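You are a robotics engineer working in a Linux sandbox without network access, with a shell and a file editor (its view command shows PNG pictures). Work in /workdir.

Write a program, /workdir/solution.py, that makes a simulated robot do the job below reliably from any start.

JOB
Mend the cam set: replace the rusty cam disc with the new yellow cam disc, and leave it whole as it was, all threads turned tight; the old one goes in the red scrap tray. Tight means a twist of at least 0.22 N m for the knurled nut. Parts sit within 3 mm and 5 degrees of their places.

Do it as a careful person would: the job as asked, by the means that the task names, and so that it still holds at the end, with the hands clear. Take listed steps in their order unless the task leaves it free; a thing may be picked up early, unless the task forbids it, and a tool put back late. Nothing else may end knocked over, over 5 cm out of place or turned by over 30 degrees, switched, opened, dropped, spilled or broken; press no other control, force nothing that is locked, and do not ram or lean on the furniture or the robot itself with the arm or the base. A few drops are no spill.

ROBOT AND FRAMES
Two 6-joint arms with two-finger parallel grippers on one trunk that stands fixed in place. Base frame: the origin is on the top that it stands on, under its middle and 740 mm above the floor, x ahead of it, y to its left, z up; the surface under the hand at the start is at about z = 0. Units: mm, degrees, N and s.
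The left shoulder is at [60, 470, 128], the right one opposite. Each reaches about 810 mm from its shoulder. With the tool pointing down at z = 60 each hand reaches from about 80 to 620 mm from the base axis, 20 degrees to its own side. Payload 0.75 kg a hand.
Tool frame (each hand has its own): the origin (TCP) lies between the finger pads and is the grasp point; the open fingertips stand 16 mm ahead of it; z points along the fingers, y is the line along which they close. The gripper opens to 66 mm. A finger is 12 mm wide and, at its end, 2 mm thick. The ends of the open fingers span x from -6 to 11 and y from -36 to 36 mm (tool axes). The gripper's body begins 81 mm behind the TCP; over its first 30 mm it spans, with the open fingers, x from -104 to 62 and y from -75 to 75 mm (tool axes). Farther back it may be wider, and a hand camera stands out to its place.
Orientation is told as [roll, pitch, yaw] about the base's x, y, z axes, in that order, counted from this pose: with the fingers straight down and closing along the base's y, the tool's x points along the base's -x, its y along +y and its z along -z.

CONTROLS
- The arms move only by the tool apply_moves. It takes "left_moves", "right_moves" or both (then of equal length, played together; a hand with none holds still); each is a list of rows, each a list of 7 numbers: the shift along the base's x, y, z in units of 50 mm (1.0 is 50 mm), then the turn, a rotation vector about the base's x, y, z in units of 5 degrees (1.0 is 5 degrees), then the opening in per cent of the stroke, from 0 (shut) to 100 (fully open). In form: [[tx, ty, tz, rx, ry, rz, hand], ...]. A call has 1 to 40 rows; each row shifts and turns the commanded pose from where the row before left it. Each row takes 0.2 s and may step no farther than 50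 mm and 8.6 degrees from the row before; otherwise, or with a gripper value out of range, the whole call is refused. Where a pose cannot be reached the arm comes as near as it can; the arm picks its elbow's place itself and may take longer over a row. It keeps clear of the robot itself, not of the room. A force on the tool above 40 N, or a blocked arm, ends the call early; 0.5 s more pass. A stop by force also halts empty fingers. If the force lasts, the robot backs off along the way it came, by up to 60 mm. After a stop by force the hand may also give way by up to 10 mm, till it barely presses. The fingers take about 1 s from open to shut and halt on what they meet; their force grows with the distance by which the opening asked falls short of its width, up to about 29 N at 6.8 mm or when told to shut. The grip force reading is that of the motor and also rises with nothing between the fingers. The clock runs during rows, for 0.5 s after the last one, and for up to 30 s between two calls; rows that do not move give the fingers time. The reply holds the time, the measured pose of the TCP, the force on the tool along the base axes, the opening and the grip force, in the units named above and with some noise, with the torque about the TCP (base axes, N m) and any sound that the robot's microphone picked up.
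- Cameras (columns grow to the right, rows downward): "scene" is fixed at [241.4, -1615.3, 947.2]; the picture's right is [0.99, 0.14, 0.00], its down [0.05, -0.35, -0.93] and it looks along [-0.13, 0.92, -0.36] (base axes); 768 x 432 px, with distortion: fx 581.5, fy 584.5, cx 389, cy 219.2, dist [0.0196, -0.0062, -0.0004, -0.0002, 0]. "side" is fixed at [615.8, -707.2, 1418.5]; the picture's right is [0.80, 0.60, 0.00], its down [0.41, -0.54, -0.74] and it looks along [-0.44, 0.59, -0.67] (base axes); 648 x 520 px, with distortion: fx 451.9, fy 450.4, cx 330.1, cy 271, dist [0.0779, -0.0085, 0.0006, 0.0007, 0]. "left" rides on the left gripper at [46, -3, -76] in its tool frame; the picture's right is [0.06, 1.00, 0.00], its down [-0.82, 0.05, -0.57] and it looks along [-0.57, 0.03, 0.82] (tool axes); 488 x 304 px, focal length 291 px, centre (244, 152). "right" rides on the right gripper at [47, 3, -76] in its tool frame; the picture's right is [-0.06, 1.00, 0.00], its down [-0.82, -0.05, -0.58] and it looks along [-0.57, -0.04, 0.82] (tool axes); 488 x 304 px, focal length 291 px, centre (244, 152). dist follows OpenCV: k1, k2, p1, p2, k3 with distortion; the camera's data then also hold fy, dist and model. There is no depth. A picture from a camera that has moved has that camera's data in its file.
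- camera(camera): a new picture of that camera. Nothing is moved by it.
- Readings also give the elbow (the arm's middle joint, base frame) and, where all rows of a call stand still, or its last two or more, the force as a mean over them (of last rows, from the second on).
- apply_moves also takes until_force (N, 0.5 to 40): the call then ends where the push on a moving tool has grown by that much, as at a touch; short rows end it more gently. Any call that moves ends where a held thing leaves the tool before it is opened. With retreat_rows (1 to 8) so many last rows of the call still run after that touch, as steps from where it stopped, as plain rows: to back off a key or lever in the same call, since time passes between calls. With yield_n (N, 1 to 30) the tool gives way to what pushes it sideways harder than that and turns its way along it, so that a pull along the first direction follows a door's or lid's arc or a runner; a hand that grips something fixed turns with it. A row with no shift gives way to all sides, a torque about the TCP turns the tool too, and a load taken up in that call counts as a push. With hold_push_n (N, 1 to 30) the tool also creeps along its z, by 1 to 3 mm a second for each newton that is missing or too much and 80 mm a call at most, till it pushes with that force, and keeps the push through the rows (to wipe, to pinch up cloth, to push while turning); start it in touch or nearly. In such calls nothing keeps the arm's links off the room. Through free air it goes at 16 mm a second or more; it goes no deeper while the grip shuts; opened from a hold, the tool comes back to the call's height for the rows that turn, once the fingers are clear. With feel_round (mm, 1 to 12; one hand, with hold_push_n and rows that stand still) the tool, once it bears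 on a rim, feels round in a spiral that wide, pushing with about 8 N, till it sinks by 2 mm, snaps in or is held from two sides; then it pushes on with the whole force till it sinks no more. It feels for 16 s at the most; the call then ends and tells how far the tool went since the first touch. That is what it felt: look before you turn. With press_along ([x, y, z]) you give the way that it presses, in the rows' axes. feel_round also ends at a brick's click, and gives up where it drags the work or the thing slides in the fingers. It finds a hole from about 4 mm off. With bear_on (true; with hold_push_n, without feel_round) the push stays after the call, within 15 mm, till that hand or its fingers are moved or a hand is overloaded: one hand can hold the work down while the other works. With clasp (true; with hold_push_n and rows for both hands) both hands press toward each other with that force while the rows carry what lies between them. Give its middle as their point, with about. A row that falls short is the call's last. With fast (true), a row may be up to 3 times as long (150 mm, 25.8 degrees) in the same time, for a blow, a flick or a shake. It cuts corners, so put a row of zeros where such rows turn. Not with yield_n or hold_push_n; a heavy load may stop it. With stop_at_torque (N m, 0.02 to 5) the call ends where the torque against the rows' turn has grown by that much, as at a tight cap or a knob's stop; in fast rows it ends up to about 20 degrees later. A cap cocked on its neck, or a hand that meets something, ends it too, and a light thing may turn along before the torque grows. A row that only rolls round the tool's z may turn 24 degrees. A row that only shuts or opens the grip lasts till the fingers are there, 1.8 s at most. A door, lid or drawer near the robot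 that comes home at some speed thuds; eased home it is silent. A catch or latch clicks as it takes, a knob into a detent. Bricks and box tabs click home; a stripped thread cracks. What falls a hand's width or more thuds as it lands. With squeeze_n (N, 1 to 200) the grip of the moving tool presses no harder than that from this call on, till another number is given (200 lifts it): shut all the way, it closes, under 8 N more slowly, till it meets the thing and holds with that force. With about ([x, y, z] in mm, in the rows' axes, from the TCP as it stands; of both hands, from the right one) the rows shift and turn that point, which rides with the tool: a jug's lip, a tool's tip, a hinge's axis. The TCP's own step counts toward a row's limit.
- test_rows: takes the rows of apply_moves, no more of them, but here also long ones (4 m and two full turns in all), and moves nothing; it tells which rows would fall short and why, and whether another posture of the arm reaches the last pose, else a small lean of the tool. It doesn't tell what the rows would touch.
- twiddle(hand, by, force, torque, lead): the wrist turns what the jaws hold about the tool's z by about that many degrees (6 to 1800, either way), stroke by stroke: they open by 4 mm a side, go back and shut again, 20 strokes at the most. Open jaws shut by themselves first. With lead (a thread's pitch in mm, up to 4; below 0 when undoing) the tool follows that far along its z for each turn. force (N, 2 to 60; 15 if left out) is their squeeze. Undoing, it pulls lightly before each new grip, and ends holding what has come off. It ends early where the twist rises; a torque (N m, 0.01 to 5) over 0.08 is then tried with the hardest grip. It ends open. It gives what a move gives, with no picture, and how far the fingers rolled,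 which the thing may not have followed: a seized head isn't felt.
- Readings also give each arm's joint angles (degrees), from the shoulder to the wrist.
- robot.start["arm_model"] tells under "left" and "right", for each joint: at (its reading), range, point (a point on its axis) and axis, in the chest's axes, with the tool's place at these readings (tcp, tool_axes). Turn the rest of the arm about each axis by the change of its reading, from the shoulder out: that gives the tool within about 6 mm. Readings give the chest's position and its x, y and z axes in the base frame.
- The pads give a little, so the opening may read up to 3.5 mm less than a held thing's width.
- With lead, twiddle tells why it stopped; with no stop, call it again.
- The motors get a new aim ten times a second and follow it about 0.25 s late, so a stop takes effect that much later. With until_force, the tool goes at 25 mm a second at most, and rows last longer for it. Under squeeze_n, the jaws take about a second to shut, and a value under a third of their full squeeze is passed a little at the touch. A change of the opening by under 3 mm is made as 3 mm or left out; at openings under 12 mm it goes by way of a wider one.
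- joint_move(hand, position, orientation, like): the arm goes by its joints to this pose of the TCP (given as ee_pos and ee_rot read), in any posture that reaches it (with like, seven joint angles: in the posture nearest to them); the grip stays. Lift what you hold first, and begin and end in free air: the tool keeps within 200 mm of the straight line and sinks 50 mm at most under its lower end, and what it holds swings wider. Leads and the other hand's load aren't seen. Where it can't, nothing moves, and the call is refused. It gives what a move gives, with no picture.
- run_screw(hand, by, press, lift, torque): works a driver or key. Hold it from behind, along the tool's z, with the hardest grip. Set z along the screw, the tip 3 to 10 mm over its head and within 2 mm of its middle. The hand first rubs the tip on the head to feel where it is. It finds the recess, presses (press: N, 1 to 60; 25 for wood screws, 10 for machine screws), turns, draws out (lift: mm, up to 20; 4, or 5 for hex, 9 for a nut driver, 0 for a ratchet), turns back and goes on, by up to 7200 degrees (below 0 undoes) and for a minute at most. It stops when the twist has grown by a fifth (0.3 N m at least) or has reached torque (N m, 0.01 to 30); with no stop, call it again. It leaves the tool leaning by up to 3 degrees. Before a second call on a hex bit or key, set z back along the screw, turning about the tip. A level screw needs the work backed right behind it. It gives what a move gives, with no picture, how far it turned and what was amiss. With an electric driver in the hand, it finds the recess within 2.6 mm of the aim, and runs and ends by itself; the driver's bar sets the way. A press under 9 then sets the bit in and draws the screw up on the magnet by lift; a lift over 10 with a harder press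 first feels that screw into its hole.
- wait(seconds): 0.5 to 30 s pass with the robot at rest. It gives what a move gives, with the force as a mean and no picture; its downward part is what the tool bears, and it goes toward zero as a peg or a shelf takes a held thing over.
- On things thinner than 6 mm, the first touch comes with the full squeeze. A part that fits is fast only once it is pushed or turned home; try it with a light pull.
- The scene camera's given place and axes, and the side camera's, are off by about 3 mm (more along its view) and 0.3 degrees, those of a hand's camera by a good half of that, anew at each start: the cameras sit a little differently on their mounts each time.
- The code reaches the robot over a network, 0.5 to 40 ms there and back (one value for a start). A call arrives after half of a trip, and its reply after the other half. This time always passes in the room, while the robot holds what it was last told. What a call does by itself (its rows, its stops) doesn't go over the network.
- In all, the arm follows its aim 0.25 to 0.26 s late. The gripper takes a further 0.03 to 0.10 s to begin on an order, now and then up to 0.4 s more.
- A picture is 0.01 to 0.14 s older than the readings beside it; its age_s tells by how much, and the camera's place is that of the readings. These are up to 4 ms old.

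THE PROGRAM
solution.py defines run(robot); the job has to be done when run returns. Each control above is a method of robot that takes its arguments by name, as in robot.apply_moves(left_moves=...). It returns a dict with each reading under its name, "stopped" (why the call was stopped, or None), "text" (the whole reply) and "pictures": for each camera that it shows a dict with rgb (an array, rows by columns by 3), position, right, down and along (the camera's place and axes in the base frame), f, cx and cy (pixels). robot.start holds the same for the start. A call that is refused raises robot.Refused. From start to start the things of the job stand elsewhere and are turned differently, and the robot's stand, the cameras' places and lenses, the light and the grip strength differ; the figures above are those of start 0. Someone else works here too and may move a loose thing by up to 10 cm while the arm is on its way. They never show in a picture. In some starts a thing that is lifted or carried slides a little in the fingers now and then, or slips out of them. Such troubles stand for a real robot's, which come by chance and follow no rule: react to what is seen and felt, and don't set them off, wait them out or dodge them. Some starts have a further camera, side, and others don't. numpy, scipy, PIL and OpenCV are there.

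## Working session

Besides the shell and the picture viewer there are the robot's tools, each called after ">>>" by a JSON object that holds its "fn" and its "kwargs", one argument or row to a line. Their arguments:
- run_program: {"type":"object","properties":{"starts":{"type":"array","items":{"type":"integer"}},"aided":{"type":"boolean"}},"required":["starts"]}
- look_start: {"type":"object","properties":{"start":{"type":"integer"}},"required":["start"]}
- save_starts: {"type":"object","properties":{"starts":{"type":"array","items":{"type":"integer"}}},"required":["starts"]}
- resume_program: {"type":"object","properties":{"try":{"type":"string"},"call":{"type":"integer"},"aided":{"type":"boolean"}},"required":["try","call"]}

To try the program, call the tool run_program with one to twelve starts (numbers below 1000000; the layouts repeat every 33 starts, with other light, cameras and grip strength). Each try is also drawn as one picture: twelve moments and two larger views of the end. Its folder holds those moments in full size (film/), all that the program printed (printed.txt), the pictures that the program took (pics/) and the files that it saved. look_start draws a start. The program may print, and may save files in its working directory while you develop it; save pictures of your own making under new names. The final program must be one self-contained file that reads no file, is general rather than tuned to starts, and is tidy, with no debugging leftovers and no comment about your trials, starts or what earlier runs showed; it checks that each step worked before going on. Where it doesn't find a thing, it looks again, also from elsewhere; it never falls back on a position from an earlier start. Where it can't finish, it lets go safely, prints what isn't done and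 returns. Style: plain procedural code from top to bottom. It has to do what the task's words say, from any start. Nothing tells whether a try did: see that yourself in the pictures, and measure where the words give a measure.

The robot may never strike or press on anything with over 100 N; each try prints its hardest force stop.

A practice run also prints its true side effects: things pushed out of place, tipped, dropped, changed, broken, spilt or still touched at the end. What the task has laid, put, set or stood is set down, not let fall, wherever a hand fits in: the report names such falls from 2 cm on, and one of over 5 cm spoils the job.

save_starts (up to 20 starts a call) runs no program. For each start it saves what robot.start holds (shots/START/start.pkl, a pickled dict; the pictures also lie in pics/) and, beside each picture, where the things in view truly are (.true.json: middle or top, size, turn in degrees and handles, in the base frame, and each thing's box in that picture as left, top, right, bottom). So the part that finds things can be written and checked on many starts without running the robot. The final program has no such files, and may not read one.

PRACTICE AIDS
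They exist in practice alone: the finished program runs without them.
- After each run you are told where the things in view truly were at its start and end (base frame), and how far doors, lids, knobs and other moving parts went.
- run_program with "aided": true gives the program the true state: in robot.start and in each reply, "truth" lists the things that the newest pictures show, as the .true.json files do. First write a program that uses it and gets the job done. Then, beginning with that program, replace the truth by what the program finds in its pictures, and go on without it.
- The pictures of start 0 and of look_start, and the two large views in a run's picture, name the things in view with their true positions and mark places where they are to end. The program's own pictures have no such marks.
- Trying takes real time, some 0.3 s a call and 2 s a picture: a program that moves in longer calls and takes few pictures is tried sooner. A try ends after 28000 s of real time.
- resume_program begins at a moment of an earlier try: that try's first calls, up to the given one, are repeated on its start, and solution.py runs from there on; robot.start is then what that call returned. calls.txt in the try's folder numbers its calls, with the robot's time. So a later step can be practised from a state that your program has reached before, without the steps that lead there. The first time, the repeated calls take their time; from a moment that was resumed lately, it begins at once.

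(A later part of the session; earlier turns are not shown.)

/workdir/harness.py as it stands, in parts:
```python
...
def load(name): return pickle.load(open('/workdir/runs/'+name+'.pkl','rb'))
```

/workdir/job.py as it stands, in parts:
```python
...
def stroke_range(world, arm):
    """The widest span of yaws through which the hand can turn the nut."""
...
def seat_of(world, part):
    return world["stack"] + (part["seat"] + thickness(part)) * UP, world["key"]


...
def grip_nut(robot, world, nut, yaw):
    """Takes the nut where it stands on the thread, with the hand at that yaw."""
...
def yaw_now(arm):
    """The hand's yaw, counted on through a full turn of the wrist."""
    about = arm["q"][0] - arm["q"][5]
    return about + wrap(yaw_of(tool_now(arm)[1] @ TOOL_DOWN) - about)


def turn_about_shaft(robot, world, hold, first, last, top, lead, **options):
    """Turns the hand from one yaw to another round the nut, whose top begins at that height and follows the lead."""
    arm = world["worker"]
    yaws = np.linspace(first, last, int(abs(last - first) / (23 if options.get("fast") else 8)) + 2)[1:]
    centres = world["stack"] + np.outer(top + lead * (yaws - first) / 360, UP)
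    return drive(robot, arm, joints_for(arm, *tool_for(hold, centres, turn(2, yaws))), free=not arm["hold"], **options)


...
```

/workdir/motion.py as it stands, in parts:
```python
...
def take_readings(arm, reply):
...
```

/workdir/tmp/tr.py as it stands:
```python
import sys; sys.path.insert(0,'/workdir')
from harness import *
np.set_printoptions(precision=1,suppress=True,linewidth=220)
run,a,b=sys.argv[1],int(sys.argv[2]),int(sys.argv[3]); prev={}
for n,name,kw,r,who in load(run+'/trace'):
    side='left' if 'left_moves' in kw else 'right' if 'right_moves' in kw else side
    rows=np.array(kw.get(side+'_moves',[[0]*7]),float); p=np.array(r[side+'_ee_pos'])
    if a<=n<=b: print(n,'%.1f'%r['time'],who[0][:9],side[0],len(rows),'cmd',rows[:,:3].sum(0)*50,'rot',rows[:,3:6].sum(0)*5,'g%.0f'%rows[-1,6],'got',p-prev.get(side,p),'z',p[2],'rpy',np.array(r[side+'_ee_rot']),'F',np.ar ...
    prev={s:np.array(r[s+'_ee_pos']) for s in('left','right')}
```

>>> {"fn": "run_program", "kwargs": {
  "starts": [91,68,95,92,86,96,78,93,71,76,79,97]
}}

```text
start 91: the program ran to its end; ended at 664 s after 477 calls; force stops 0; side effects: none; picture: runs/025_start91/film.png
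truly, at the start (base frame, mm): blue cam disc middle [338.0, 84.0, 34.0], turned 46.0 degrees; yellow cam disc middle [322.0, -38.0, 4.0], turned -76.0 degrees; green cam disc middle [346.0, 84.0, 70.0], turned 46.0 degrees; red cam disc middle [351.0, 83.0, 88.0], turned 46.0 degrees; thrust collar middle [346.0, 84.0, 96.0], turned 46.0 degrees; knurled nut middle [346.0, 84.0, 107.0], turned 46.0 degrees; rusty cam disc middle [350.0, 88.0, 52.0], turned 46.0 degrees; scrap top [528.0, 283.0, 4.0], turned 46.0 degrees; leaflet middle [179.0, 228.0, 133.0], turned 40.0 degrees; red scrap tray middle [528.0, 283.0, 15.0], turned 46.0 degrees
truly, at the end (base frame, mm): blue cam disc middle [338.0, 84.0, 34.0], turned 45.0 degrees; yellow cam disc middle [350.0, 88.0, 52.0], turned 47.0 degrees; green cam disc middle [346.0, 83.0, 70.0], turned 47.0 degrees; red cam disc middle [351.0, 83.0, 88.0], turned 46.0 degrees; thrust collar middle [345.0, 84.0, 96.0], turned 47.0 degrees; knurled nut middle [346.0, 84.0, 107.0], turned -36.0 degrees; rusty cam disc middle [518.0, 297.0, 8.0], turned 137.0 degrees; scrap top [528.0, 283.0, 4.0], turned 46.0 degrees; leaflet middle [179.0, 228.0, 133.0], turned 40.0 degrees; red scrap tray middle [528.0, 283.0, 15.0], turned 46.0 degrees
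upper spacer: stopped in row 5 (left hand): the held thing left the tool; the commanded pose is now the measured one
yellow cam disc: it sits badly in the hand
== END ok True False calls 477 t 664.3 pics 51 real 1070

start 68: the program ran to its end; ended at 575 s after 417 calls; force stops 0; side effects: none; picture: runs/025_start68/film.png
truly, at the start (base frame, mm): blue cam disc middle [112.0, -72.0, 34.0], turned 97.0 degrees; cam spacer middle [117.0, -66.0, 43.0], turned 97.0 degrees; yellow cam disc middle [31.0, -139.0, 4.0], turned 73.0 degrees; cam spacer middle [117.0, -66.0, 61.0], turned 97.0 degrees; green cam disc middle [117.0, -66.0, 70.0], turned 97.0 degrees; red cam disc middle [120.0, -63.0, 88.0], turned 97.0 degrees; thrust collar middle [117.0, -66.0, 96.0], turned 97.0 degrees; knurled nut middle [117.0, -66.0, 107.0], turned 97.0 degrees; rusty cam disc middle [116.0, -59.0, 52.0], turned 97.0 degrees; scrap top [75.0, 201.0, 4.0], turned 97.0 degrees; red scrap tray middle [75.0, 201.0, 15.0], turned 97.0 degrees
truly, at the end (base frame, mm): blue cam disc middle [112.0, -72.0, 34.0], turned 97.0 degrees; cam spacer middle [116.0, -66.0, 43.0], turned 97.0 degrees; yellow cam disc middle [116.0, -60.0, 52.0], turned 98.0 degrees; cam spacer middle [117.0, -66.0, 61.0], turned 95.0 degrees; green cam disc middle [117.0, -66.0, 70.0], turned 99.0 degrees; red cam disc middle [120.0, -63.0, 88.0], turned 98.0 degrees; thrust collar middle [117.0, -66.0, 96.0], turned 96.0 degrees; knurled nut middle [117.0, -66.0, 107.0], turned 66.0 degrees; rusty cam disc middle [67.0, 197.0, 8.0], turned -173.0 degrees; scrap top [75.0, 201.0, 4.0], turned 97.0 degrees
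== END ok True True calls 417 t 575.5 pics 49 real 935

start 95: the program ran to its end; ended at 668 s after 459 calls; force stops 0; side effects: none; picture: runs/025_start95/film.png
truly, at the start (base frame, mm): blue cam disc middle [285.0, -61.0, 34.0], turned 139.0 degrees; yellow cam disc middle [346.0, 98.0, 4.0], turned -133.0 degrees; green cam disc middle [284.0, -53.0, 70.0], turned 139.0 degrees; red cam disc middle [285.0, -48.0, 88.0], turned 139.0 degrees; thrust collar middle [284.0, -53.0, 96.0], turned 139.0 degrees; knurled nut middle [284.0, -53.0, 107.0], turned 139.0 degrees; rusty cam disc middle [279.0, -49.0, 52.0], turned 139.0 degrees; scrap top [73.0, 115.0, 4.0], turned 139.0 degrees; leaflet middle [163.0, -277.0, 133.0], turned 154.0 degrees; red scrap tray middle [73.0, 115.0, 15.0], turned 139.0 degrees
truly, at the end (base frame, mm): blue cam disc middle [285.0, -61.0, 34.0], turned 139.0 degrees; yellow cam disc middle [279.0, -49.0, 52.0], turned 141.0 degrees; green cam disc middle [284.0, -53.0, 70.0], turned 140.0 degrees; red cam disc middle [284.0, -48.0, 88.0], turned 141.0 degrees; thrust collar middle [284.0, -54.0, 96.0], turned 139.0 degrees; knurled nut middle [284.0, -53.0, 107.0], turned -139.0 degrees; rusty cam disc middle [68.0, 106.0, 8.0], turned -173.0 degrees; scrap top [73.0, 115.0, 4.0], turned 139.0 degrees; leaflet middle [163.0, -277.0, 133.0], turned 154.0 degrees
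== END ok True True calls 459 t 667.8 pics 52 real 1060

start 92: the program ran to its end; ended at 680 s after 511 calls; force stops 0; side effects: none; picture: runs/025_start92/film.png
truly, at the start (base frame, mm): blue cam disc middle [347.0, -117.0, 34.0], turned 137.0 degrees; cam spacer middle [347.0, -109.0, 43.0], turned 137.0 degrees; yellow cam disc middle [459.0, -50.0, 4.0], turned -115.0 degrees; cam spacer middle [347.0, -109.0, 61.0], turned 137.0 degrees; green cam disc middle [347.0, -109.0, 70.0], turned 137.0 degrees; cam spacer middle [347.0, -109.0, 79.0], turned 137.0 degrees; red cam disc middle [348.0, -104.0, 88.0], turned 137.0 degrees; thrust collar middle [347.0, -109.0, 96.0], turned 137.0 degrees; knurled nut middle [347.0, -109.0, 107.0], turned 137.0 degrees; rusty cam disc middle [342.0, -105.0, 52.0], turned 137.0 degrees; scrap top [142.0, 67.0, 4.0], turned 137.0 degrees; leaflet middle [217.0, -281.0, 133.0], turned 145.0 degrees; red scrap tray middle [142.0, 67.0, 15.0], turned 137.0 degrees
truly, at the end (base frame, mm): blue cam disc middle [347.0, -117.0, 34.0], turned 137.0 degrees; cam spacer middle [347.0, -109.0, 43.0], turned 137.0 degrees; yellow cam disc middle [342.0, -105.0, 52.0], turned 139.0 degrees; cam spacer middle [347.0, -109.0, 61.0], turned 139.0 degrees; green cam disc middle [347.0, -109.0, 70.0], turned 137.0 degrees; cam spacer middle [347.0, -109.0, 79.0], turned 144.0 degrees; red cam disc middle [347.0, -104.0, 88.0], turned 137.0 degrees; thrust collar middle [347.0, -109.0, 96.0], turned 137.0 degrees; knurled nut middle [347.0, -109.0, 107.0], turned -134.0 degrees; rusty cam disc middle [149.0, 66.0, 8.0], turned 47.0 degrees; scrap top [142.0, 67.0, 4.0], turned 137.0 degrees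; leaflet middle [217.0, -281.0, 133.0], turned 145.0 degrees
green cam disc: stopped in row 5 (right hand): the held thing left the tool; the commanded pose is now the measured one
== END ok True True calls 511 t 679.6 pics 57 real 1074

start 86: the program ran to its end; ended at 689 s after 514 calls; force stops 0; side effects: none; picture: runs/025_start86/film.png
truly, at the start (base frame, mm): blue cam disc middle [290.0, -10.0, 34.0], turned 49.0 degrees; cam spacer middle [297.0, -9.0, 43.0], turned 49.0 degrees; yellow cam disc middle [184.0, -89.0, 4.0], turned -118.0 degrees; green cam disc middle [297.0, -9.0, 70.0], turned 49.0 degrees; cam spacer middle [297.0, -9.0, 79.0], turned 49.0 degrees; red cam disc middle [302.0, -10.0, 88.0], turned 49.0 degrees; thrust collar middle [297.0, -9.0, 96.0], turned 49.0 degrees; knurled nut middle [297.0, -9.0, 107.0], turned 49.0 degrees; rusty cam disc middle [302.0, -5.0, 52.0], turned 49.0 degrees; scrap top [466.0, 202.0, 4.0], turned 49.0 degrees; leaflet middle [175.0, 229.0, 133.0], turned 46.0 degrees; red scrap tray middle [466.0, 202.0, 15.0], turned 49.0 degrees
truly, at the end (base frame, mm): blue cam disc middle [290.0, -10.0, 34.0], turned 49.0 degrees; cam spacer middle [297.0, -9.0, 43.0], turned 49.0 degrees; yellow cam disc middle [301.0, -5.0, 52.0], turned 50.0 degrees; green cam disc middle [297.0, -10.0, 70.0], turned 49.0 degrees; cam spacer middle [298.0, -9.0, 79.0], turned 50.0 degrees; red cam disc middle [302.0, -10.0, 88.0], turned 48.0 degrees; thrust collar middle [297.0, -10.0, 96.0], turned 49.0 degrees; knurled nut middle [297.0, -9.0, 107.0], turned 111.0 degrees; rusty cam disc middle [473.0, 196.0, 8.0], turned -38.0 degrees; scrap top [466.0, 202.0, 4.0], turned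 49.0 degrees; leaflet middle [175.0, 229.0, 133.0], turned 46.0 degrees; red scrap tray middle [466.0, 202.0, 15.0], turned 49.0 degrees
yellow cam disc: it does not lie true
== END ok True False calls 514 t 689.1 pics 55 real 1105

start 96: the simulator could not run this start; take another

start 78: the program ran to its end; ended at 800 s after 581 calls; force stops 0; side effects: none; picture: runs/025_start78/film.png
truly, at the start (base frame, mm): blue cam disc middle [348.0, -73.0, 34.0], turned 136.0 degrees; yellow cam disc middle [461.0, -14.0, 4.0], turned 160.0 degrees; green cam disc middle [348.0, -65.0, 70.0], turned 136.0 degrees; red cam disc middle [349.0, -60.0, 88.0], turned 136.0 degrees; thrust collar middle [348.0, -65.0, 96.0], turned 136.0 degrees; knurled nut middle [348.0, -65.0, 107.0], turned 136.0 degrees; rusty cam disc middle [344.0, -60.0, 52.0], turned 136.0 degrees; scrap top [146.0, 114.0, 4.0], turned 136.0 degrees; leaflet middle [223.0, -229.0, 133.0], turned 136.0 degrees; red scrap tray middle [146.0, 114.0, 15.0], turned 136.0 degrees
truly, at the end (base frame, mm): blue cam disc middle [348.0, -73.0, 34.0], turned 136.0 degrees; yellow cam disc middle [344.0, -60.0, 52.0], turned 134.0 degrees; green cam disc middle [348.0, -65.0, 70.0], turned 137.0 degrees; red cam disc middle [349.0, -60.0, 88.0], turned 136.0 degrees; knurled nut middle [348.0, -65.0, 107.0], turned 123.0 degrees; rusty cam disc middle [152.0, 112.0, 8.0], turned 38.0 degrees; scrap top [146.0, 114.0, 4.0], turned 136.0 degrees; leaflet middle [223.0, -229.0, 133.0], turned 136.0 degrees
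yellow cam disc: it does not go down to its seat
== END ok True False calls 581 t 799.7 pics 69 real 1263

start 93: the program ran to its end; ended at 637 s after 472 calls; force stops 0; side effects: none; picture: runs/025_start93/film.png
truly, at the start (base frame, mm): blue cam disc middle [326.0, 78.0, 34.0], turned -94.0 degrees; yellow cam disc middle [470.0, 64.0, 4.0], turned 108.0 degrees; green cam disc middle [320.0, 73.0, 70.0], turned -94.0 degrees; red cam disc middle [316.0, 70.0, 88.0], turned -94.0 degrees; thrust collar middle [320.0, 73.0, 96.0], turned -94.0 degrees; knurled nut middle [320.0, 73.0, 107.0], turned -94.0 degrees; rusty cam disc middle [319.0, 66.0, 52.0], turned -94.0 degrees; scrap top [310.0, -197.0, 4.0], turned -94.0 degrees; red scrap tray middle [310.0, -197.0, 15.0], turned -94.0 degrees; leaflet middle [684.0, 49.0, 133.0], turned -94.0 degrees
truly, at the end (base frame, mm): blue cam disc middle [326.0, 78.0, 34.0], turned -94.0 degrees; yellow cam disc middle [319.0, 67.0, 52.0], turned -94.0 degrees; green cam disc middle [320.0, 73.0, 70.0], turned -95.0 degrees; red cam disc middle [316.0, 70.0, 88.0], turned -95.0 degrees; thrust collar middle [320.0, 73.0, 96.0], turned -95.0 degrees; knurled nut middle [320.0, 73.0, 107.0], turned 111.0 degrees; rusty cam disc middle [308.0, -194.0, 8.0], turned 173.0 degrees; scrap top [310.0, -197.0, 4.0], turned -94.0 degrees; red scrap tray middle [310.0, -197.0, 15.0], turned -94.0 degrees
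== END ok True False calls 472 t 636.5 pics 53 real 996

start 71: the program ran to its end; ended at 602 s after 439 calls; force stops 0; side effects: none; picture: runs/025_start71/film.png
truly, at the start (base frame, mm): blue cam disc middle [117.0, -55.0, 34.0], turned 89.0 degrees; yellow cam disc middle [160.0, -192.0, 4.0], turned 148.0 degrees; green cam disc middle [122.0, -50.0, 70.0], turned 89.0 degrees; red cam disc middle [127.0, -47.0, 88.0], turned 89.0 degrees; knurled nut middle [122.0, -50.0, 107.0], turned 89.0 degrees; rusty cam disc middle [123.0, -43.0, 52.0], turned 89.0 degrees; scrap top [116.0, 220.0, 4.0], turned 89.0 degrees; red scrap tray middle [116.0, 220.0, 15.0], turned 89.0 degrees
truly, at the end (base frame, mm): blue cam disc middle [117.0, -55.0, 34.0], turned 89.0 degrees; yellow cam disc middle [123.0, -44.0, 52.0], turned 91.0 degrees; green cam disc middle [122.0, -50.0, 70.0], turned 90.0 degrees; red cam disc middle [126.0, -47.0, 88.0], turned 89.0 degrees; knurled nut middle [122.0, -50.0, 107.0], turned 36.0 degrees; rusty cam disc middle [107.0, 212.0, 8.0], turned 180.0 degrees; scrap top [116.0, 220.0, 4.0], turned 89.0 degrees; red scrap tray middle [116.0, 220.0, 15.0], turned 89.0 degrees
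== END ok True True calls 439 t 602.4 pics 49 real 978

start 76: the program ran to its end; ended at 587 s after 431 calls; force stops 0; side effects: none; picture: runs/025_start76/film.png
truly, at the start (base frame, mm): blue cam disc middle [94.0, -87.0, 34.0], turned 94.0 degrees; yellow cam disc middle [195.0, 5.0, 4.0], turned 136.0 degrees; green cam disc middle [99.0, -81.0, 70.0], turned 94.0 degrees; red cam disc middle [103.0, -78.0, 88.0], turned 94.0 degrees; thrust collar middle [99.0, -81.0, 96.0], turned 94.0 degrees; knurled nut middle [99.0, -81.0, 107.0], turned 94.0 degrees; rusty cam disc middle [99.0, -75.0, 52.0], turned 94.0 degrees; scrap top [72.0, 188.0, 4.0], turned 94.0 degrees; red scrap tray middle [72.0, 188.0, 15.0], turned 94.0 degrees
truly, at the end (base frame, mm): blue cam disc middle [94.0, -87.0, 34.0], turned 94.0 degrees; yellow cam disc middle [99.0, -75.0, 52.0], turned 96.0 degrees; green cam disc middle [99.0, -81.0, 70.0], turned 96.0 degrees; red cam disc middle [103.0, -78.0, 88.0], turned 95.0 degrees; thrust collar middle [100.0, -81.0, 96.0], turned 93.0 degrees; knurled nut middle [99.0, -81.0, 107.0], turned 59.0 degrees; rusty cam disc middle [58.0, 182.0, 8.0], turned -179.0 degrees; scrap top [72.0, 188.0, 4.0], turned 94.0 degrees
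== END ok True False calls 431 t 587.4 pics 49 real 947

start 79: the program ran to its end; ended at 619 s after 464 calls; force stops 0; side effects: none; picture: runs/025_start79/film.png
truly, at the start (base frame, mm): blue cam disc middle [136.0, 2.0, 34.0], turned 52.0 degrees; yellow cam disc middle [206.0, -116.0, 4.0], turned -47.0 degrees; green cam disc middle [144.0, 3.0, 70.0], turned 52.0 degrees; red cam disc middle [149.0, 3.0, 88.0], turned 52.0 degrees; thrust collar middle [144.0, 3.0, 96.0], turned 52.0 degrees; knurled nut middle [144.0, 3.0, 107.0], turned 52.0 degrees; rusty cam disc middle [148.0, 8.0, 52.0], turned 52.0 degrees; scrap top [302.0, 222.0, 4.0], turned 52.0 degrees; red scrap tray middle [302.0, 222.0, 15.0], turned 52.0 degrees
truly, at the end (base frame, mm): blue cam disc middle [136.0, 2.0, 34.0], turned 52.0 degrees; yellow cam disc middle [148.0, 8.0, 52.0], turned 53.0 degrees; green cam disc middle [144.0, 3.0, 70.0], turned 52.0 degrees; red cam disc middle [149.0, 2.0, 88.0], turned 51.0 degrees; thrust collar middle [144.0, 3.0, 96.0], turned 52.0 degrees; knurled nut middle [144.0, 3.0, 107.0], turned -118.0 degrees; rusty cam disc middle [314.0, 214.0, 8.0], turned -41.0 degrees; scrap top [302.0, 222.0, 4.0], turned 52.0 degrees; red scrap tray middle [302.0, 222.0, 15.0], turned 52.0 degrees
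== END ok True False calls 464 t 619.1 pics 53 real 976

start 97: the program ran to its end; ended at 648 s after 480 calls; force stops 0; side effects: none; picture: runs/025_start97/film.png
truly, at the start (base frame, mm): blue cam disc middle [115.0, -22.0, 34.0], turned 88.0 degrees; cam spacer middle [121.0, -17.0, 43.0], turned 88.0 degrees; yellow cam disc middle [120.0, -222.0, 4.0], turned 170.0 degrees; cam spacer middle [121.0, -17.0, 61.0], turned 88.0 degrees; green cam disc middle [121.0, -17.0, 70.0], turned 88.0 degrees; cam spacer middle [121.0, -17.0, 79.0], turned 88.0 degrees; red cam disc middle [125.0, -14.0, 88.0], turned 88.0 degrees; thrust collar middle [121.0, -17.0, 96.0], turned 88.0 degrees; knurled nut middle [121.0, -17.0, 107.0], turned 88.0 degrees; rusty cam disc middle [121.0, -11.0, 52.0], turned 88.0 degrees; scrap top [121.0, 253.0, 4.0], turned 88.0 degrees; red scrap tray middle [121.0, 253.0, 15.0], turned 88.0 degrees
truly, at the end (base frame, mm): blue cam disc middle [115.0, -22.0, 34.0], turned 88.0 degrees; cam spacer middle [120.0, -17.0, 43.0], turned 88.0 degrees; yellow cam disc middle [121.0, -11.0, 52.0], turned 88.0 degrees; cam spacer middle [121.0, -17.0, 61.0], turned 86.0 degrees; green cam disc middle [121.0, -17.0, 70.0], turned 85.0 degrees; cam spacer middle [121.0, -17.0, 79.0], turned 88.0 degrees; red cam disc middle [125.0, -15.0, 88.0], turned 87.0 degrees; thrust collar middle [120.0, -17.0, 96.0], turned 86.0 degrees; knurled nut middle [121.0, -17.0, 107.0], turned -8.0 degrees; rusty cam disc middle [112.0, 245.0, 8.0], turned -180.0 degrees; scrap top [121.0, 253.0, 4.0], turned 88.0 degrees; red scrap tray middle [121.0, 253.0, 15.0], turned 88.0 degrees
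knurled nut: stopped in row 6 (right hand): the held thing left the tool; the commanded pose is now the measured one
knurled nut: stopped in row 4 (right hand): the held thing left the tool; the commanded pose is now the measured one
== END ok True True calls 480 t 647.8 pics 53 real 990
```

```bash
cd /workdir; for r in runs/025_*; do [ -f $r/log.txt ] || continue; echo "$r"; grep -E "^   \[" $r/log.txt | grep -v "stops so far" | sed -E 's/; the commanded pose.*//' | grep -vE "the push on the tool|torque|has grown" | cut -c1-220 | head -8; done; cat runs/025_*/log.txt | grep -E "^   \[" | sed -E 's/^ *\[[0-9]+ t=[0-9.]+ //; s/[-0-9.]+/N/g' | cut -c1-200 | sort | uniq -c | sort -rn | head -20
```

```text
runs/025_start68
runs/025_start71
runs/025_start76
runs/025_start78
runs/025_start79
runs/025_start86
runs/025_start91
   [145 t=207.4 apply_moves] ['stopped in row 5 (left hand): the held thing left the tool
runs/025_start92
   [168 t=230.1 apply_moves] ['stopped in row 5 (right hand): the held thing left the tool
runs/025_start93
runs/025_start95
runs/025_start97
   [85 t=130.1 apply_moves] ['stopped in row 6 (right hand): the held thing left the tool
   [95 t=150.4 apply_moves] ['stopped in row 4 (right hand): the held thing left the tool
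      3 apply_moves] ['stopped in row N (right hand): the held thing left the tool; the commanded pose is now the measured one'] 
      1 apply_moves] ['stopped in row N (left hand): the held thing left the tool; the commanded pose is now the measured one'] 
```

```bash
cd /workdir && for r in runs/025_*; do [ -f $r/log.txt ] || continue; echo -n "$r: free "; sed -n '/== 16/,/== 17/p' $r/log.txt | grep turn_about | sed 's/.*twist=//; s/ op.*//' | tr '\n' ' ';  grep nut_gap $r/log.txt | tr '\n' ' '; echo; echo -n "      tighten "; sed -n '/== 17/,/== 18/p' $r/log.txt | grep turn_about | sed 's/.*now //; s/ stop=False twist=/:/; s/ op.*//' | tr '\n' ' '; echo; done
```

```text
runs/025_start68: free 0.12 0.13 0.15 0.17 0.13 0.12 -0.35     nut_gap #40 0.43 
      tighten 229:0.37 226:0.41 223:0.46 220:0.39 217:0.46 214:0.47 211:0.50 
runs/025_start71: free 0.11 0.10 0.09 0.13 0.11 0.07 -0.34     nut_gap #39 0.85 
      tighten 229:0.32 226:0.38 223:0.42 219:0.37 217:0.29 213:0.20 210:0.27 208:0.43 205:0.42 202:0.47 
runs/025_start76: free 0.05 0.10 0.06 0.11 0.16 0.12 -0.33     nut_gap #39 0.50 
      tighten 231:0.33 229:0.34 225:0.37 222:0.33 219:0.26 216:0.34 214:0.39 211:0.42 208:0.40 205:0.46 
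runs/025_start78: free 0.08 0.10 0.10 0.12 0.10 0.10 -0.22     nut_gap #62 0.26 
      tighten 203:0.41 201:0.47 
runs/025_start79: free 0.11 0.09 0.12 0.11 0.06 0.10 -0.30     nut_gap #43 -0.12 
      tighten 226:0.32 224:0.37 221:0.39 218:0.39 215:0.43 211:0.41 209:0.46 
runs/025_start86: free 0.08 0.12 0.12 0.15 0.07 0.12 0.10 -0.34     nut_gap #44 1.34 
      tighten 208:0.20 206:0.37 203:0.36 200:0.41 197:0.43 194:0.41 191:0.39 188:0.46 185:0.51 
runs/025_start91: free 0.12 0.07 0.15 0.08 0.11 0.11 -0.25     nut_gap #47 0.57 
      tighten 95:0.35 91:0.41 88:0.44 85:0.47 
runs/025_start92: free 0.11 0.09 0.12 0.10 0.08 0.13 -0.30     nut_gap #46 0.42 
      tighten 199:0.41 196:0.42 194:0.45 191:0.48 
runs/025_start93: free 0.10 0.07 0.12 0.14 0.05 0.13 -0.36     nut_gap #43 0.17 
      tighten 92:0.38 89:0.40 86:0.38 83:0.44 80:0.44 77:0.48 
runs/025_start95: free 0.07 0.10 0.10 0.11 0.07 0.12 0.11 -0.40     nut_gap #45 -0.37 
      tighten 210:0.43 207:0.48 
runs/025_start97: free 0.08 0.05 0.10 0.10 0.08 0.15 -0.34     nut_gap #43 0.32 
      tighten 229:0.36 226:0.38 223:0.41 220:0.43 217:0.47 
```

```bash
cd /workdir && grep "== 18" runs/025_start71/log.txt runs/025_start86/log.txt; cat > solution.py <<'E'
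import sys; sys.path.insert(0,'/workdir')
from harness import *
from job import *
def run(robot):
    world,n=load('025_start71/step18')
    for a in world['arms']: take_readings(a,robot.start)
    arm=world['worker']; nut=world['parts'][0]; low,high=stroke_range(world,arm); nut['centre']=seat_of(world,nut)[0]
    y0=(low+high)/2; grip_nut(robot,world,nut,y0); out=[]
    for yaw in np.r_[np.arange(y0,y0+30,1.5),np.arange(y0+30,y0+90,6)]:
        turn_about_shaft(robot,world,arm['hold'],yaw,yaw+1.5,114,0); out.append('%.0f:%.2f'%(yaw_now(arm)-y0,arm['twist']))
    print(' '.join(out))
E
```

```text
runs/025_start71/log.txt:== 18 put the rusty disc in the tray call 390 t=525.4
runs/025_start86/log.txt:== 18 put the rusty disc in the tray call 459 t=607.9
```

```bash
cd /workdir && for s in 91 86 78; do echo "=== $s"; sed -n '/== 10/,/== 11/p' runs/025_start$s/log.txt | grep -v learn_from | cut -c1-200; done; echo; sed -n '/== 3/,/== 4/p' runs/025_start97/log.txt | tail -14 | cut -c1-200
```

```text
=== 91
== 10 put on the yellow cam disc call 208 t=296.6
    spot_part #23 yellow r14 d=[-0.    0.22 -0.01] yaw=-0.8 tilt=0.0 q=0.95
    shut_on True w=51.7 op=50.4 d=[0.45 0.26 0.82]
    spot_part #24 yellow r10 d=[ 0.25  0.68 -0.88] yaw=0.6 tilt=1.0 q=0.96
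    feel_down f=9 h=44.6 xy=[0.05 2.51]
    spot_part #25 yellow r10 d=[0.17 0.84 4.13] yaw=-3.0 tilt=14.6 q=0.96
yellow cam disc: it sits badly in the hand
    feel_down f=5 h=1.0 xy=[0.39 0.39]
    spot_part #26 yellow r14 d=[ 0.61  0.58 -0.02] yaw=-0.4 tilt=0.0 q=0.93
    park left at [221.94  29.08]
    spot_part #27 yellow r14 d=[-0.35 -0.29 -0.02] yaw=0.3 tilt=0.0 q=0.95
    shut_on True w=51.7 op=50.4 d=[ 0.06  0.57 -1.13]
    spot_part #28 yellow r10 d=[-0.7   0.26  0.91] yaw=-0.2 tilt=1.3 q=0.93
    feel_down f=9 h=45.4 xy=[-0.86  0.26]
    spot_part #29 yellow r10 d=[-0.06 -0.06  0.08] yaw=0.3 tilt=0.2 q=0.93
    feel_down f=9 h=-0.5 xy=[-1.2   0.87]
    fit_part yellow [347.15  84.64  55.67] yaw 47.4 q=0.99
== 11 put on the lower spacer call 270 t=370.2
=== 86
== 10 put on the yellow cam disc call 184 t=255.1
    spot_part #21 yellow r14 d=[ 1.01 -0.55 -0.02] yaw=0.3 tilt=0.0 q=0.95
    shut_on True w=51.7 op=50.8 d=[ 0.08  0.52 -1.09]
    spot_part #22 yellow r10 d=[0.15 0.44 1.64] yaw=-0.6 tilt=2.0 q=0.93
    feel_down f=9 h=45.5 xy=[-0.3  -0.21]
    spot_part #23 yellow r10 d=[ 0.01  0.06 -0.01] yaw=-0.2 tilt=0.1 q=0.93
    feel_down f=9 h=45.1 xy=[-0.32 -0.24]
    spot_part #24 yellow r10 d=[-0.03 -0.02  0.  ] yaw=0.2 tilt=0.1 q=0.93
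    feel_down f=9 h=0.7 xy=[ 0.3  -0.05]
    fit_part yellow [307.97 -23.63  55.69] yaw 51.4 q=0.98
yellow cam disc: it does not lie true
    shut_on True w=51.7 op=50.8 d=[-0.25 -0.19  0.1 ]
    spot_part #26 yellow r10 d=[ 0.28 -0.16  0.97] yaw=3.8 tilt=1.4 q=0.93
    feel_down f=9 h=1.0 xy=[ 0.24 -0.17]
    fit_part yellow [308.26 -23.35  55.74] yaw 47.6 q=1.00
== 11 put on the lower spacer call 249 t=329.9
=== 78
== 10 put on the yellow cam disc call 219 t=323.7
    spot_part #31 yellow r14 d=[ 0.38 -0.33 -0.  ] yaw=0.3 tilt=0.0 q=0.99
    shut_on True w=51.7 op=50.2 d=[-0.64 -0.01  0.72]
    spot_part #32 yellow r10 d=[ 0.77 -1.18 -0.38] yaw=-1.5 tilt=0.9 q=1.00
    feel_down f=9 h=43.9 xy=[-0.19 -0.38]
    spot_part #33 yellow r10 d=[-0.03 -0.    0.11] yaw=0.1 tilt=0.5 q=1.00
    feel_down f=9 h=44.9 xy=[-0.08 -0.58]
    spot_part #34 yellow r10 d=[ 0.05 -0.05 -0.05] yaw=-0.1 tilt=0.3 q=1.00
    feel_down f=9 h=44.8 xy=[ 0.13 -0.43]
    spot_part #35 yellow r10 d=[-0.02  0.02  0.13] yaw=0.1 tilt=0.8 q=0.99
    feel_down f=9 h=43.9 xy=[-0.16 -0.57]
yellow cam disc: it does not go down to its seat
    feel_down f=5 h=0.5 xy=[-1.18 -0.31]
    spot_part #36 yellow r14 d=[-0.94 -0.42 -0.01] yaw=1.3 tilt=0.0 q=1.00
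    park right at [ 393.39 -156.65]
    spot_part #37 yellow r14 d=[-0.22  0.24 -0.01] yaw=-0.0 tilt=0.0 q=0.99
    shut_on True w=51.7 op=50.2 d=[-0.14  0.21 -0.82]
    spot_part #38 yellow r10 d=[-0.36 -0.37  0.98] yaw=-0.9 tilt=0.8 q=1.00
    feel_down f=9 h=45.1 xy=[ 0.06 -0.82]
    spot_part #39 yellow r10 d=[ 0.   -0.02 -0.01] yaw=-0.0 tilt=0.3 q=1.00
    feel_down f=9 h=47.8 xy=[-0.91 -0.87]
    spot_part #40 yellow r10 d=[-0.07  0.17  0.67] yaw=1.2 tilt=4.4 q=1.00
    feel_down f=9 h=44.9 xy=[ 0.31 -0.06]
    spot_part #41 yellow r10 d=[-0.03 -0.05 -0.05] yaw=-0.3 tilt=0.6 q=1.00
    feel_down f=9 h=0.4 xy=[-0.28 -0.36]
    fit_part yellow [338.5  -62.11  55.76] yaw 135.5 q=1.00
== 11 put on the lower spacer call 336 t=444.5

    turn_about_shaft -69->231 now 231 stop=False twist=-0.08 op=32.8 undone=2.50 z=124.6
    turn_about_shaft -69->231 now 231 stop=False twist=-0.13 op=32.9 undone=3.33 z=126.4
    turn_about_shaft -69->231 now 230 stop=False twist=-0.07 op=32.6 undone=4.17 z=125.7
    turn_about_shaft -69->231 now 230 stop=False twist=-0.08 op=32.8 undone=5.00 z=127.1
   [85 t=130.1 apply_moves] ['stopped in row 6 (right hand): the held thing left the tool; the commanded pose is now the measured one'] 
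knurled nut: stopped in row 6 (right hand): the held thing left the tool; the commanded pose is now the measured one
    turn_about_shaft -69->231 now 230 stop=False twist=-0.21 op=26.6 undone=5.83 z=131.2
   [95 t=150.4 apply_moves] ['stopped in row 4 (right hand): the held thing left the tool; the commanded pose is now the measured one'] 
knurled nut: stopped in row 4 (right hand): the held thing left the tool; the commanded pose is now the measured one
    turn_about_shaft -69->231 now 231 stop=False twist=-0.06 op=32.8 undone=6.67 z=128.7
    feel_down f=5 h=0.9 xy=[-0.76  1.09]
    spot_part #14 nut r29 d=[-1.54  0.46 -0.  ] yaw=0.0 tilt=0.0 q=0.79
    park right at [ 236.59 -105.17]
== 4 take off the thrust collar call 112 t=179.8
```

>>> {"fn": "resume_program", "kwargs": {
  "try": "025_start71",
  "call": 390
}}

```text
start 71: the program ran to its end; ended at 554 s after 33 calls; force stops 0; side effects: cs nut is still touched; picture: runs/026_start71/film.png
truly, at the start (base frame, mm): blue cam disc middle [117.0, -55.0, 34.0], turned 89.0 degrees; yellow cam disc middle [160.0, -192.0, 4.0], turned 148.0 degrees; green cam disc middle [122.0, -50.0, 70.0], turned 89.0 degrees; red cam disc middle [127.0, -47.0, 88.0], turned 89.0 degrees; knurled nut middle [122.0, -50.0, 107.0], turned 89.0 degrees; rusty cam disc middle [123.0, -43.0, 52.0], turned 89.0 degrees; scrap top [116.0, 220.0, 4.0], turned 89.0 degrees; red scrap tray middle [116.0, 220.0, 15.0], turned 89.0 degrees
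truly, at the end (base frame, mm): blue cam disc middle [117.0, -55.0, 34.0], turned 89.0 degrees; yellow cam disc middle [123.0, -44.0, 52.0], turned 91.0 degrees; green cam disc middle [122.0, -50.0, 70.0], turned 91.0 degrees; red cam disc middle [126.0, -47.0, 88.0], turned 90.0 degrees; thrust collar middle [122.0, -50.0, 96.0], turned 89.0 degrees; knurled nut middle [122.0, -50.0, 107.0], turned 107.0 degrees; rusty cam disc middle [325.0, -225.0, 4.0], turned 136.0 degrees; scrap top [116.0, 220.0, 4.0], turned 89.0 degrees; red scrap tray middle [116.0, 220.0, 15.0], turned 89.0 degrees; leaflet middle [-205.0, -100.0, 133.0], turned 88.0 degrees
0:-0.33 2:-0.33 3:-0.25 5:-0.28 6:-0.23 8:-0.25 9:-0.25 11:-0.29 12:-0.40 14:-0.35 15:-0.38 17:-0.38 18:-0.35 20:-0.36 21:-0.39 23:-0.34 24:-0.33 26:-0.28 27:-0.29 29:-0.30 31:-0.26 36:-0.26 43:-0.26 49:-0.19 54:-0.16 61:-0.19 67:-0.14 73:-0.16 79:-0.10 85:-0.08
```

```bash
cd /workdir; cat solution.py | head -5; for r in runs/024_* runs/025_*; do [ -f $r/log.txt ] || continue; echo -n "$(basename $r): "; awk '/^== .* put on/{printf "| %s ", $6} /feel_down f=9/{printf "%s ", $3}' $r/log.txt; echo; done | sed 's/h=//g'; python tmp/tr.py 025_start78 224 250 | cut -c1-200
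```

```text
import sys; sys.path.insert(0,'/workdir')
from harness import *
from job import *
def run(robot):
    world,n=load('025_start71/step18')
024_start34: | yellow 0.3 | lower 0.6 | green 0.0 | upper 18.9 0.8 | red 0.7 | thrust 0.0 
024_start35: | yellow -0.0 | lower 1.4 | green 0.7 | upper 2.2 | red 0.7 | thrust 0.2 
024_start36: | yellow 0.6 | lower 37.4 31.7 31.5 28.5 1.8 | green 0.4 | upper 0.2 | red 0.7 | thrust -0.1 
024_start37: | yellow 0.4 | lower 1.6 | green 0.3 | upper 23.1 0.7 | red 0.7 | thrust -1.0 
024_start41: | yellow 0.2 | lower 1.0 | green 25.0 0.2 | upper -0.4 | red 0.4 | thrust -1.1 
024_start53: | yellow 38.8 35.4 0.2 | lower -0.1 | green 0.6 | upper 2.1 | red 0.4 | thrust 0.2 
024_start58: | yellow 
024_start59: 
024_start61: | yellow 0.9 | lower 36.7 0.3 | green -0.0 | upper 0.1 | red 0.4 | thrust 0.7 
024_start62: | yellow 
024_start63: | yellow 0.8 | lower 1.1 | green 30.1 1.0 | upper 0.9 | red 1.4 | thrust -0.5 
025_start68: | yellow 0.1 | lower 1.8 | green 0.4 | upper 2.7 1.6 | red 8.3 0.9 | thrust -0.4 
025_start71: | yellow -0.5 | lower 0.2 | green -0.5 | upper 0.1 | red 0.0 | thrust -1.0 
025_start76: | yellow 0.6 | lower 1.3 | green 0.5 | upper 1.3 | red 1.0 | thrust -0.4 
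025_start78: | yellow 43.9 44.9 44.8 43.9 45.1 47.8 44.9 0.4 | lower 0.7 | green 0.5 | upper 16.0 10.0 0.1 | red 0.9 | thrust -0.6 
025_start79: | yellow 0.4 | lower 37.5 0.3 | green 0.7 | upper 0.5 | red 1.3 | thrust 0.8 
025_start86: | yellow 45.5 45.1 0.7 1.0 | lower 36.4 1.3 | green 1.5 | upper 1.6 | red 1.7 | thrust 1.7 
025_start91: | yellow 44.6 45.4 -0.5 | lower -0.1 | green 25.7 -0.6 | upper 0.6 | red -0.1 | thrust -0.6 
025_start92: | yellow 0.4 | lower 35.4 -0.3 | green 0.2 | upper 0.5 | red 6.5 -0.1 | thrust -1.6 
025_start93: | yellow -0.3 | lower 1.2 | green -0.4 | upper 18.3 0.0 | red -0.2 | thrust 2.6 1.6 
025_start95: | yellow 1.4 | lower 0.2 | green -0.2 | upper 0.5 | red 0.3 | thrust -0.9 
025_start97: | yellow 40.0 39.9 -0.5 | lower 0.9 | green 0.1 | upper 0.2 | red 0.0 | thrust -1.6 
224 331.1 settle r 2 cmd [ -2.2  -0.9 -15.4] rot [-1.   0.7 -0.2] g100 got [  1.   -0.5 -11.8] z 17.5 rpy [-1.1 -2.  27.3] F [-3.2 -1.2  1. ] op 66.1 0.1  LIM
225 332.0 settle r 2 cmd [-1.1  0.2  3.4] rot [ 0.5 -0.2  0.4] g100 got [ 0.4  0.5 -0.5] z 17.0 rpy [-1.  -2.2 27.3] F [2.1 2.7 0.2] op 66.1 0.0  LIM
226 332.9 settle r 2 cmd [0.3 0.7 1.9] rot [-0.   0.2  0.2] g100 got [-1.7 -0.3  0.1] z 17.1 rpy [-0.8 -1.7 27.6] F [-0.7  0.8 -0.4] op 66.1 0.0  LIM
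227 334.6 set_finge r 1 cmd [0. 0. 0.] rot [0. 0. 0.] g0 got [-0.3 -0.4  0. ] z 17.1 rpy [-0.8 -1.5 27.6] F [-1.   0.3 -0.1] op 50.2 32.6  LIM
228 335.7 rise r 3 cmd [ 1.2  1.2 39.9] rot [ 0.6 -0.6 -0.1] g0 got [-2.4 -0.6 27.6] z 44.7 rpy [-0.7 -1.3 27.5] F [-0.8  0.8 -4.8] op 50.2 32.7  LIM
229 338.4 follow r 11 cmd [-85.3 119.   92.5] rot [  4.6   1.8 -58.3] g0 got [-79.7 124.6  97.1] z 141.8 rpy [  2.   -1.4 -30.5] F [ 6.1  9.9 -0.9] op 50.2 32.7  LIM
230 339.5 look r 1 cmd [0. 0. 0.] rot [0. 0. 0.] g0 got [ 0.  -0.1  0.2] z 142.0 rpy [  2.2  -1.4 -30.5] F [5.9 9.7 0.4] op 50.2 31.9  
232 340.4 settle r 2 cmd [ -1.4   0.8 -18.5] rot [-0.4  0.3  1.9] g0 got [ -0.7   0.1 -14.5] z 127.5 rpy [  2.5  -1.3 -29.3] F [ 3.7  5.  -0.9] op 50.2 32.8  LIM
233 341.4 settle r 2 cmd [1.4 1.  5.4] rot [ 0.2 -0.4  0. ] g0 got [-0.8 -1.5  1.5] z 129.0 rpy [  1.9  -1.3 -29.2] F [-1.  -1.7 -3.7] op 50.2 33.4  LIM
234 342.3 settle r 2 cmd [-0.  -0.5 -3. ] rot [-0.1  0.  -0.2] g0 got [ 1.   1.6 -0.1] z 128.9 rpy [  2.4  -1.3 -29.2] F [ 1.1  1.7 -0.3] op 50.2 33.1  LIM
235 343.2 settle r 2 cmd [ -0.6  -1.9 -13.8] rot [-0.3  0.   0. ] g0 got [ 0.4 -0.9 -9.5] z 119.4 rpy [  2.6  -1.5 -29.1] F [2.7 4.5 0.3] op 50.2 33.8  LIM
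236 344.1 settle r 2 cmd [-0.8  0.4 -1.3] rot [ 0.2  0.2 -0.1] g0 got [-0.2  0.  -3.2] z 116.2 rpy [  2.7  -1.5 -29.1] F [2.6 4.8 1.1] op 50.2 32.8  LIM
237 345.1 settle r 2 cmd [1.3 2.3 5.4] rot [ 0.5 -0.3  0. ] g0 got [-0.4 -0.5  0.5] z 116.7 rpy [  2.5  -1.4 -29.2] F [-2.7 -4.5 -3.7] op 50.2 33.1  LIM
238 346.0 settle r 2 cmd [0.5 0.5 1.3] rot [ 0.1 -0.1  0.2] g0 got [0.2 0.6 2.9] z 119.6 rpy [  2.7  -1.4 -29.2] F [-2.2 -4.2 -3.3] op 50.2 33.0  LIM
239 346.9 settle r 2 cmd [-1.6 -2.8 -5.4] rot [-0.6  0.3 -0. ] g0 got [ 0.1  0.4 -1.2] z 118.4 rpy [  2.8  -1.4 -29.2] F [3.3 5.1 0.5] op 50.2 32.9  LIM
240 348.5 feel_down r 13 cmd [  0.8  -0.1 -69.4] rot [-0.6  0.5  0.1] g0 got [  0.2  -0.7 -10.6] z 107.8 rpy [  2.4  -1.5 -29.1] F [-1.2 -2.2 -4.6] op 50.2 33.0 S LIM
241 349.6 rise r 3 cmd [ 0.7  1.3 55.9] rot [ 1.5 -1.1 -0. ] g0 got [ 0.   0.9 45.5] z 153.3 rpy [  2.2  -1.5 -29.2] F [ 0.   0.6 -4.1] op 50.2 32.5  LIM
242 350.4 follow r 1 cmd [  2.   -0.2 -26.5] rot [-1.   1.8  0. ] g0 got [ 2.4  1.6 -6.2] z 147.1 rpy [  2.8  -0.7 -29.3] F [0.5 0.3 1.4] op 50.2 33.3  LIM
243 351.4 look r 1 cmd [0. 0. 0.] rot [0. 0. 0.] g0 got [ 0.2 -0.3 -0.6] z 146.5 rpy [  2.8  -0.7 -29.3] F [ 0.2 -0.3  0.3] op 50.2 32.7  
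245 352.6 settle r 3 cmd [ -2.4  -1.6 -17.5] rot [-0.6  1.  -0. ] g0 got [ -3.1  -0.9 -17.2] z 129.3 rpy [  2.    0.  -29.4] F [0.4 0.9 0.8] op 50.2 32.8  LIM
246 353.5 settle r 2 cmd [0.6 0.7 8.1] rot [ 0.6 -0.9  0.2] g0 got [ 0.6 -1.4 -0.2] z 129.1 rpy [  1.7  -0.4 -29.1] F [ 0.2  0.5 -0.8] op 50.2 32.6  LIM
247 354.4 settle r 2 cmd [ -1.1  -0.7 -14.2] rot [ 0.1  0.1 -0.4] g0 got [  0.5   0.2 -11.2] z 117.9 rpy [  2.3  -0.5 -29.1] F [2.6 4.3 0.7] op 50.2 32.4  LIM
248 355.9 feel_down r 13 cmd [  0.8   0.2 -68.5] rot [-0.6  0.2  0.4] g0 got [-0.3 -0.4 -9.3] z 108.6 rpy [  1.9  -0.5 -29. ] F [-1.4 -2.9 -3.5] op 50.2 32.4 S LIM
249 357.1 rise r 3 cmd [ 0.5  1.4 55. ] rot [ 1.5 -1.  -0.1] g0 got [-0.1  1.3 43.1] z 151.7 rpy [  1.6  -0.4 -29. ] F [-0.8  0.6 -5.4] op 50.2 32.9  LIM
250 357.8 follow r 1 cmd [  1.4  -0.7 -13.6] rot [ 0.3  0.4 -0.7] g0 got [ 2.   1.1 -7.6] z 144.1 rpy [  2.5  -0.2 -29.3] F [5.2 8.8 0.3] op 50.2 33.2  LIM
```

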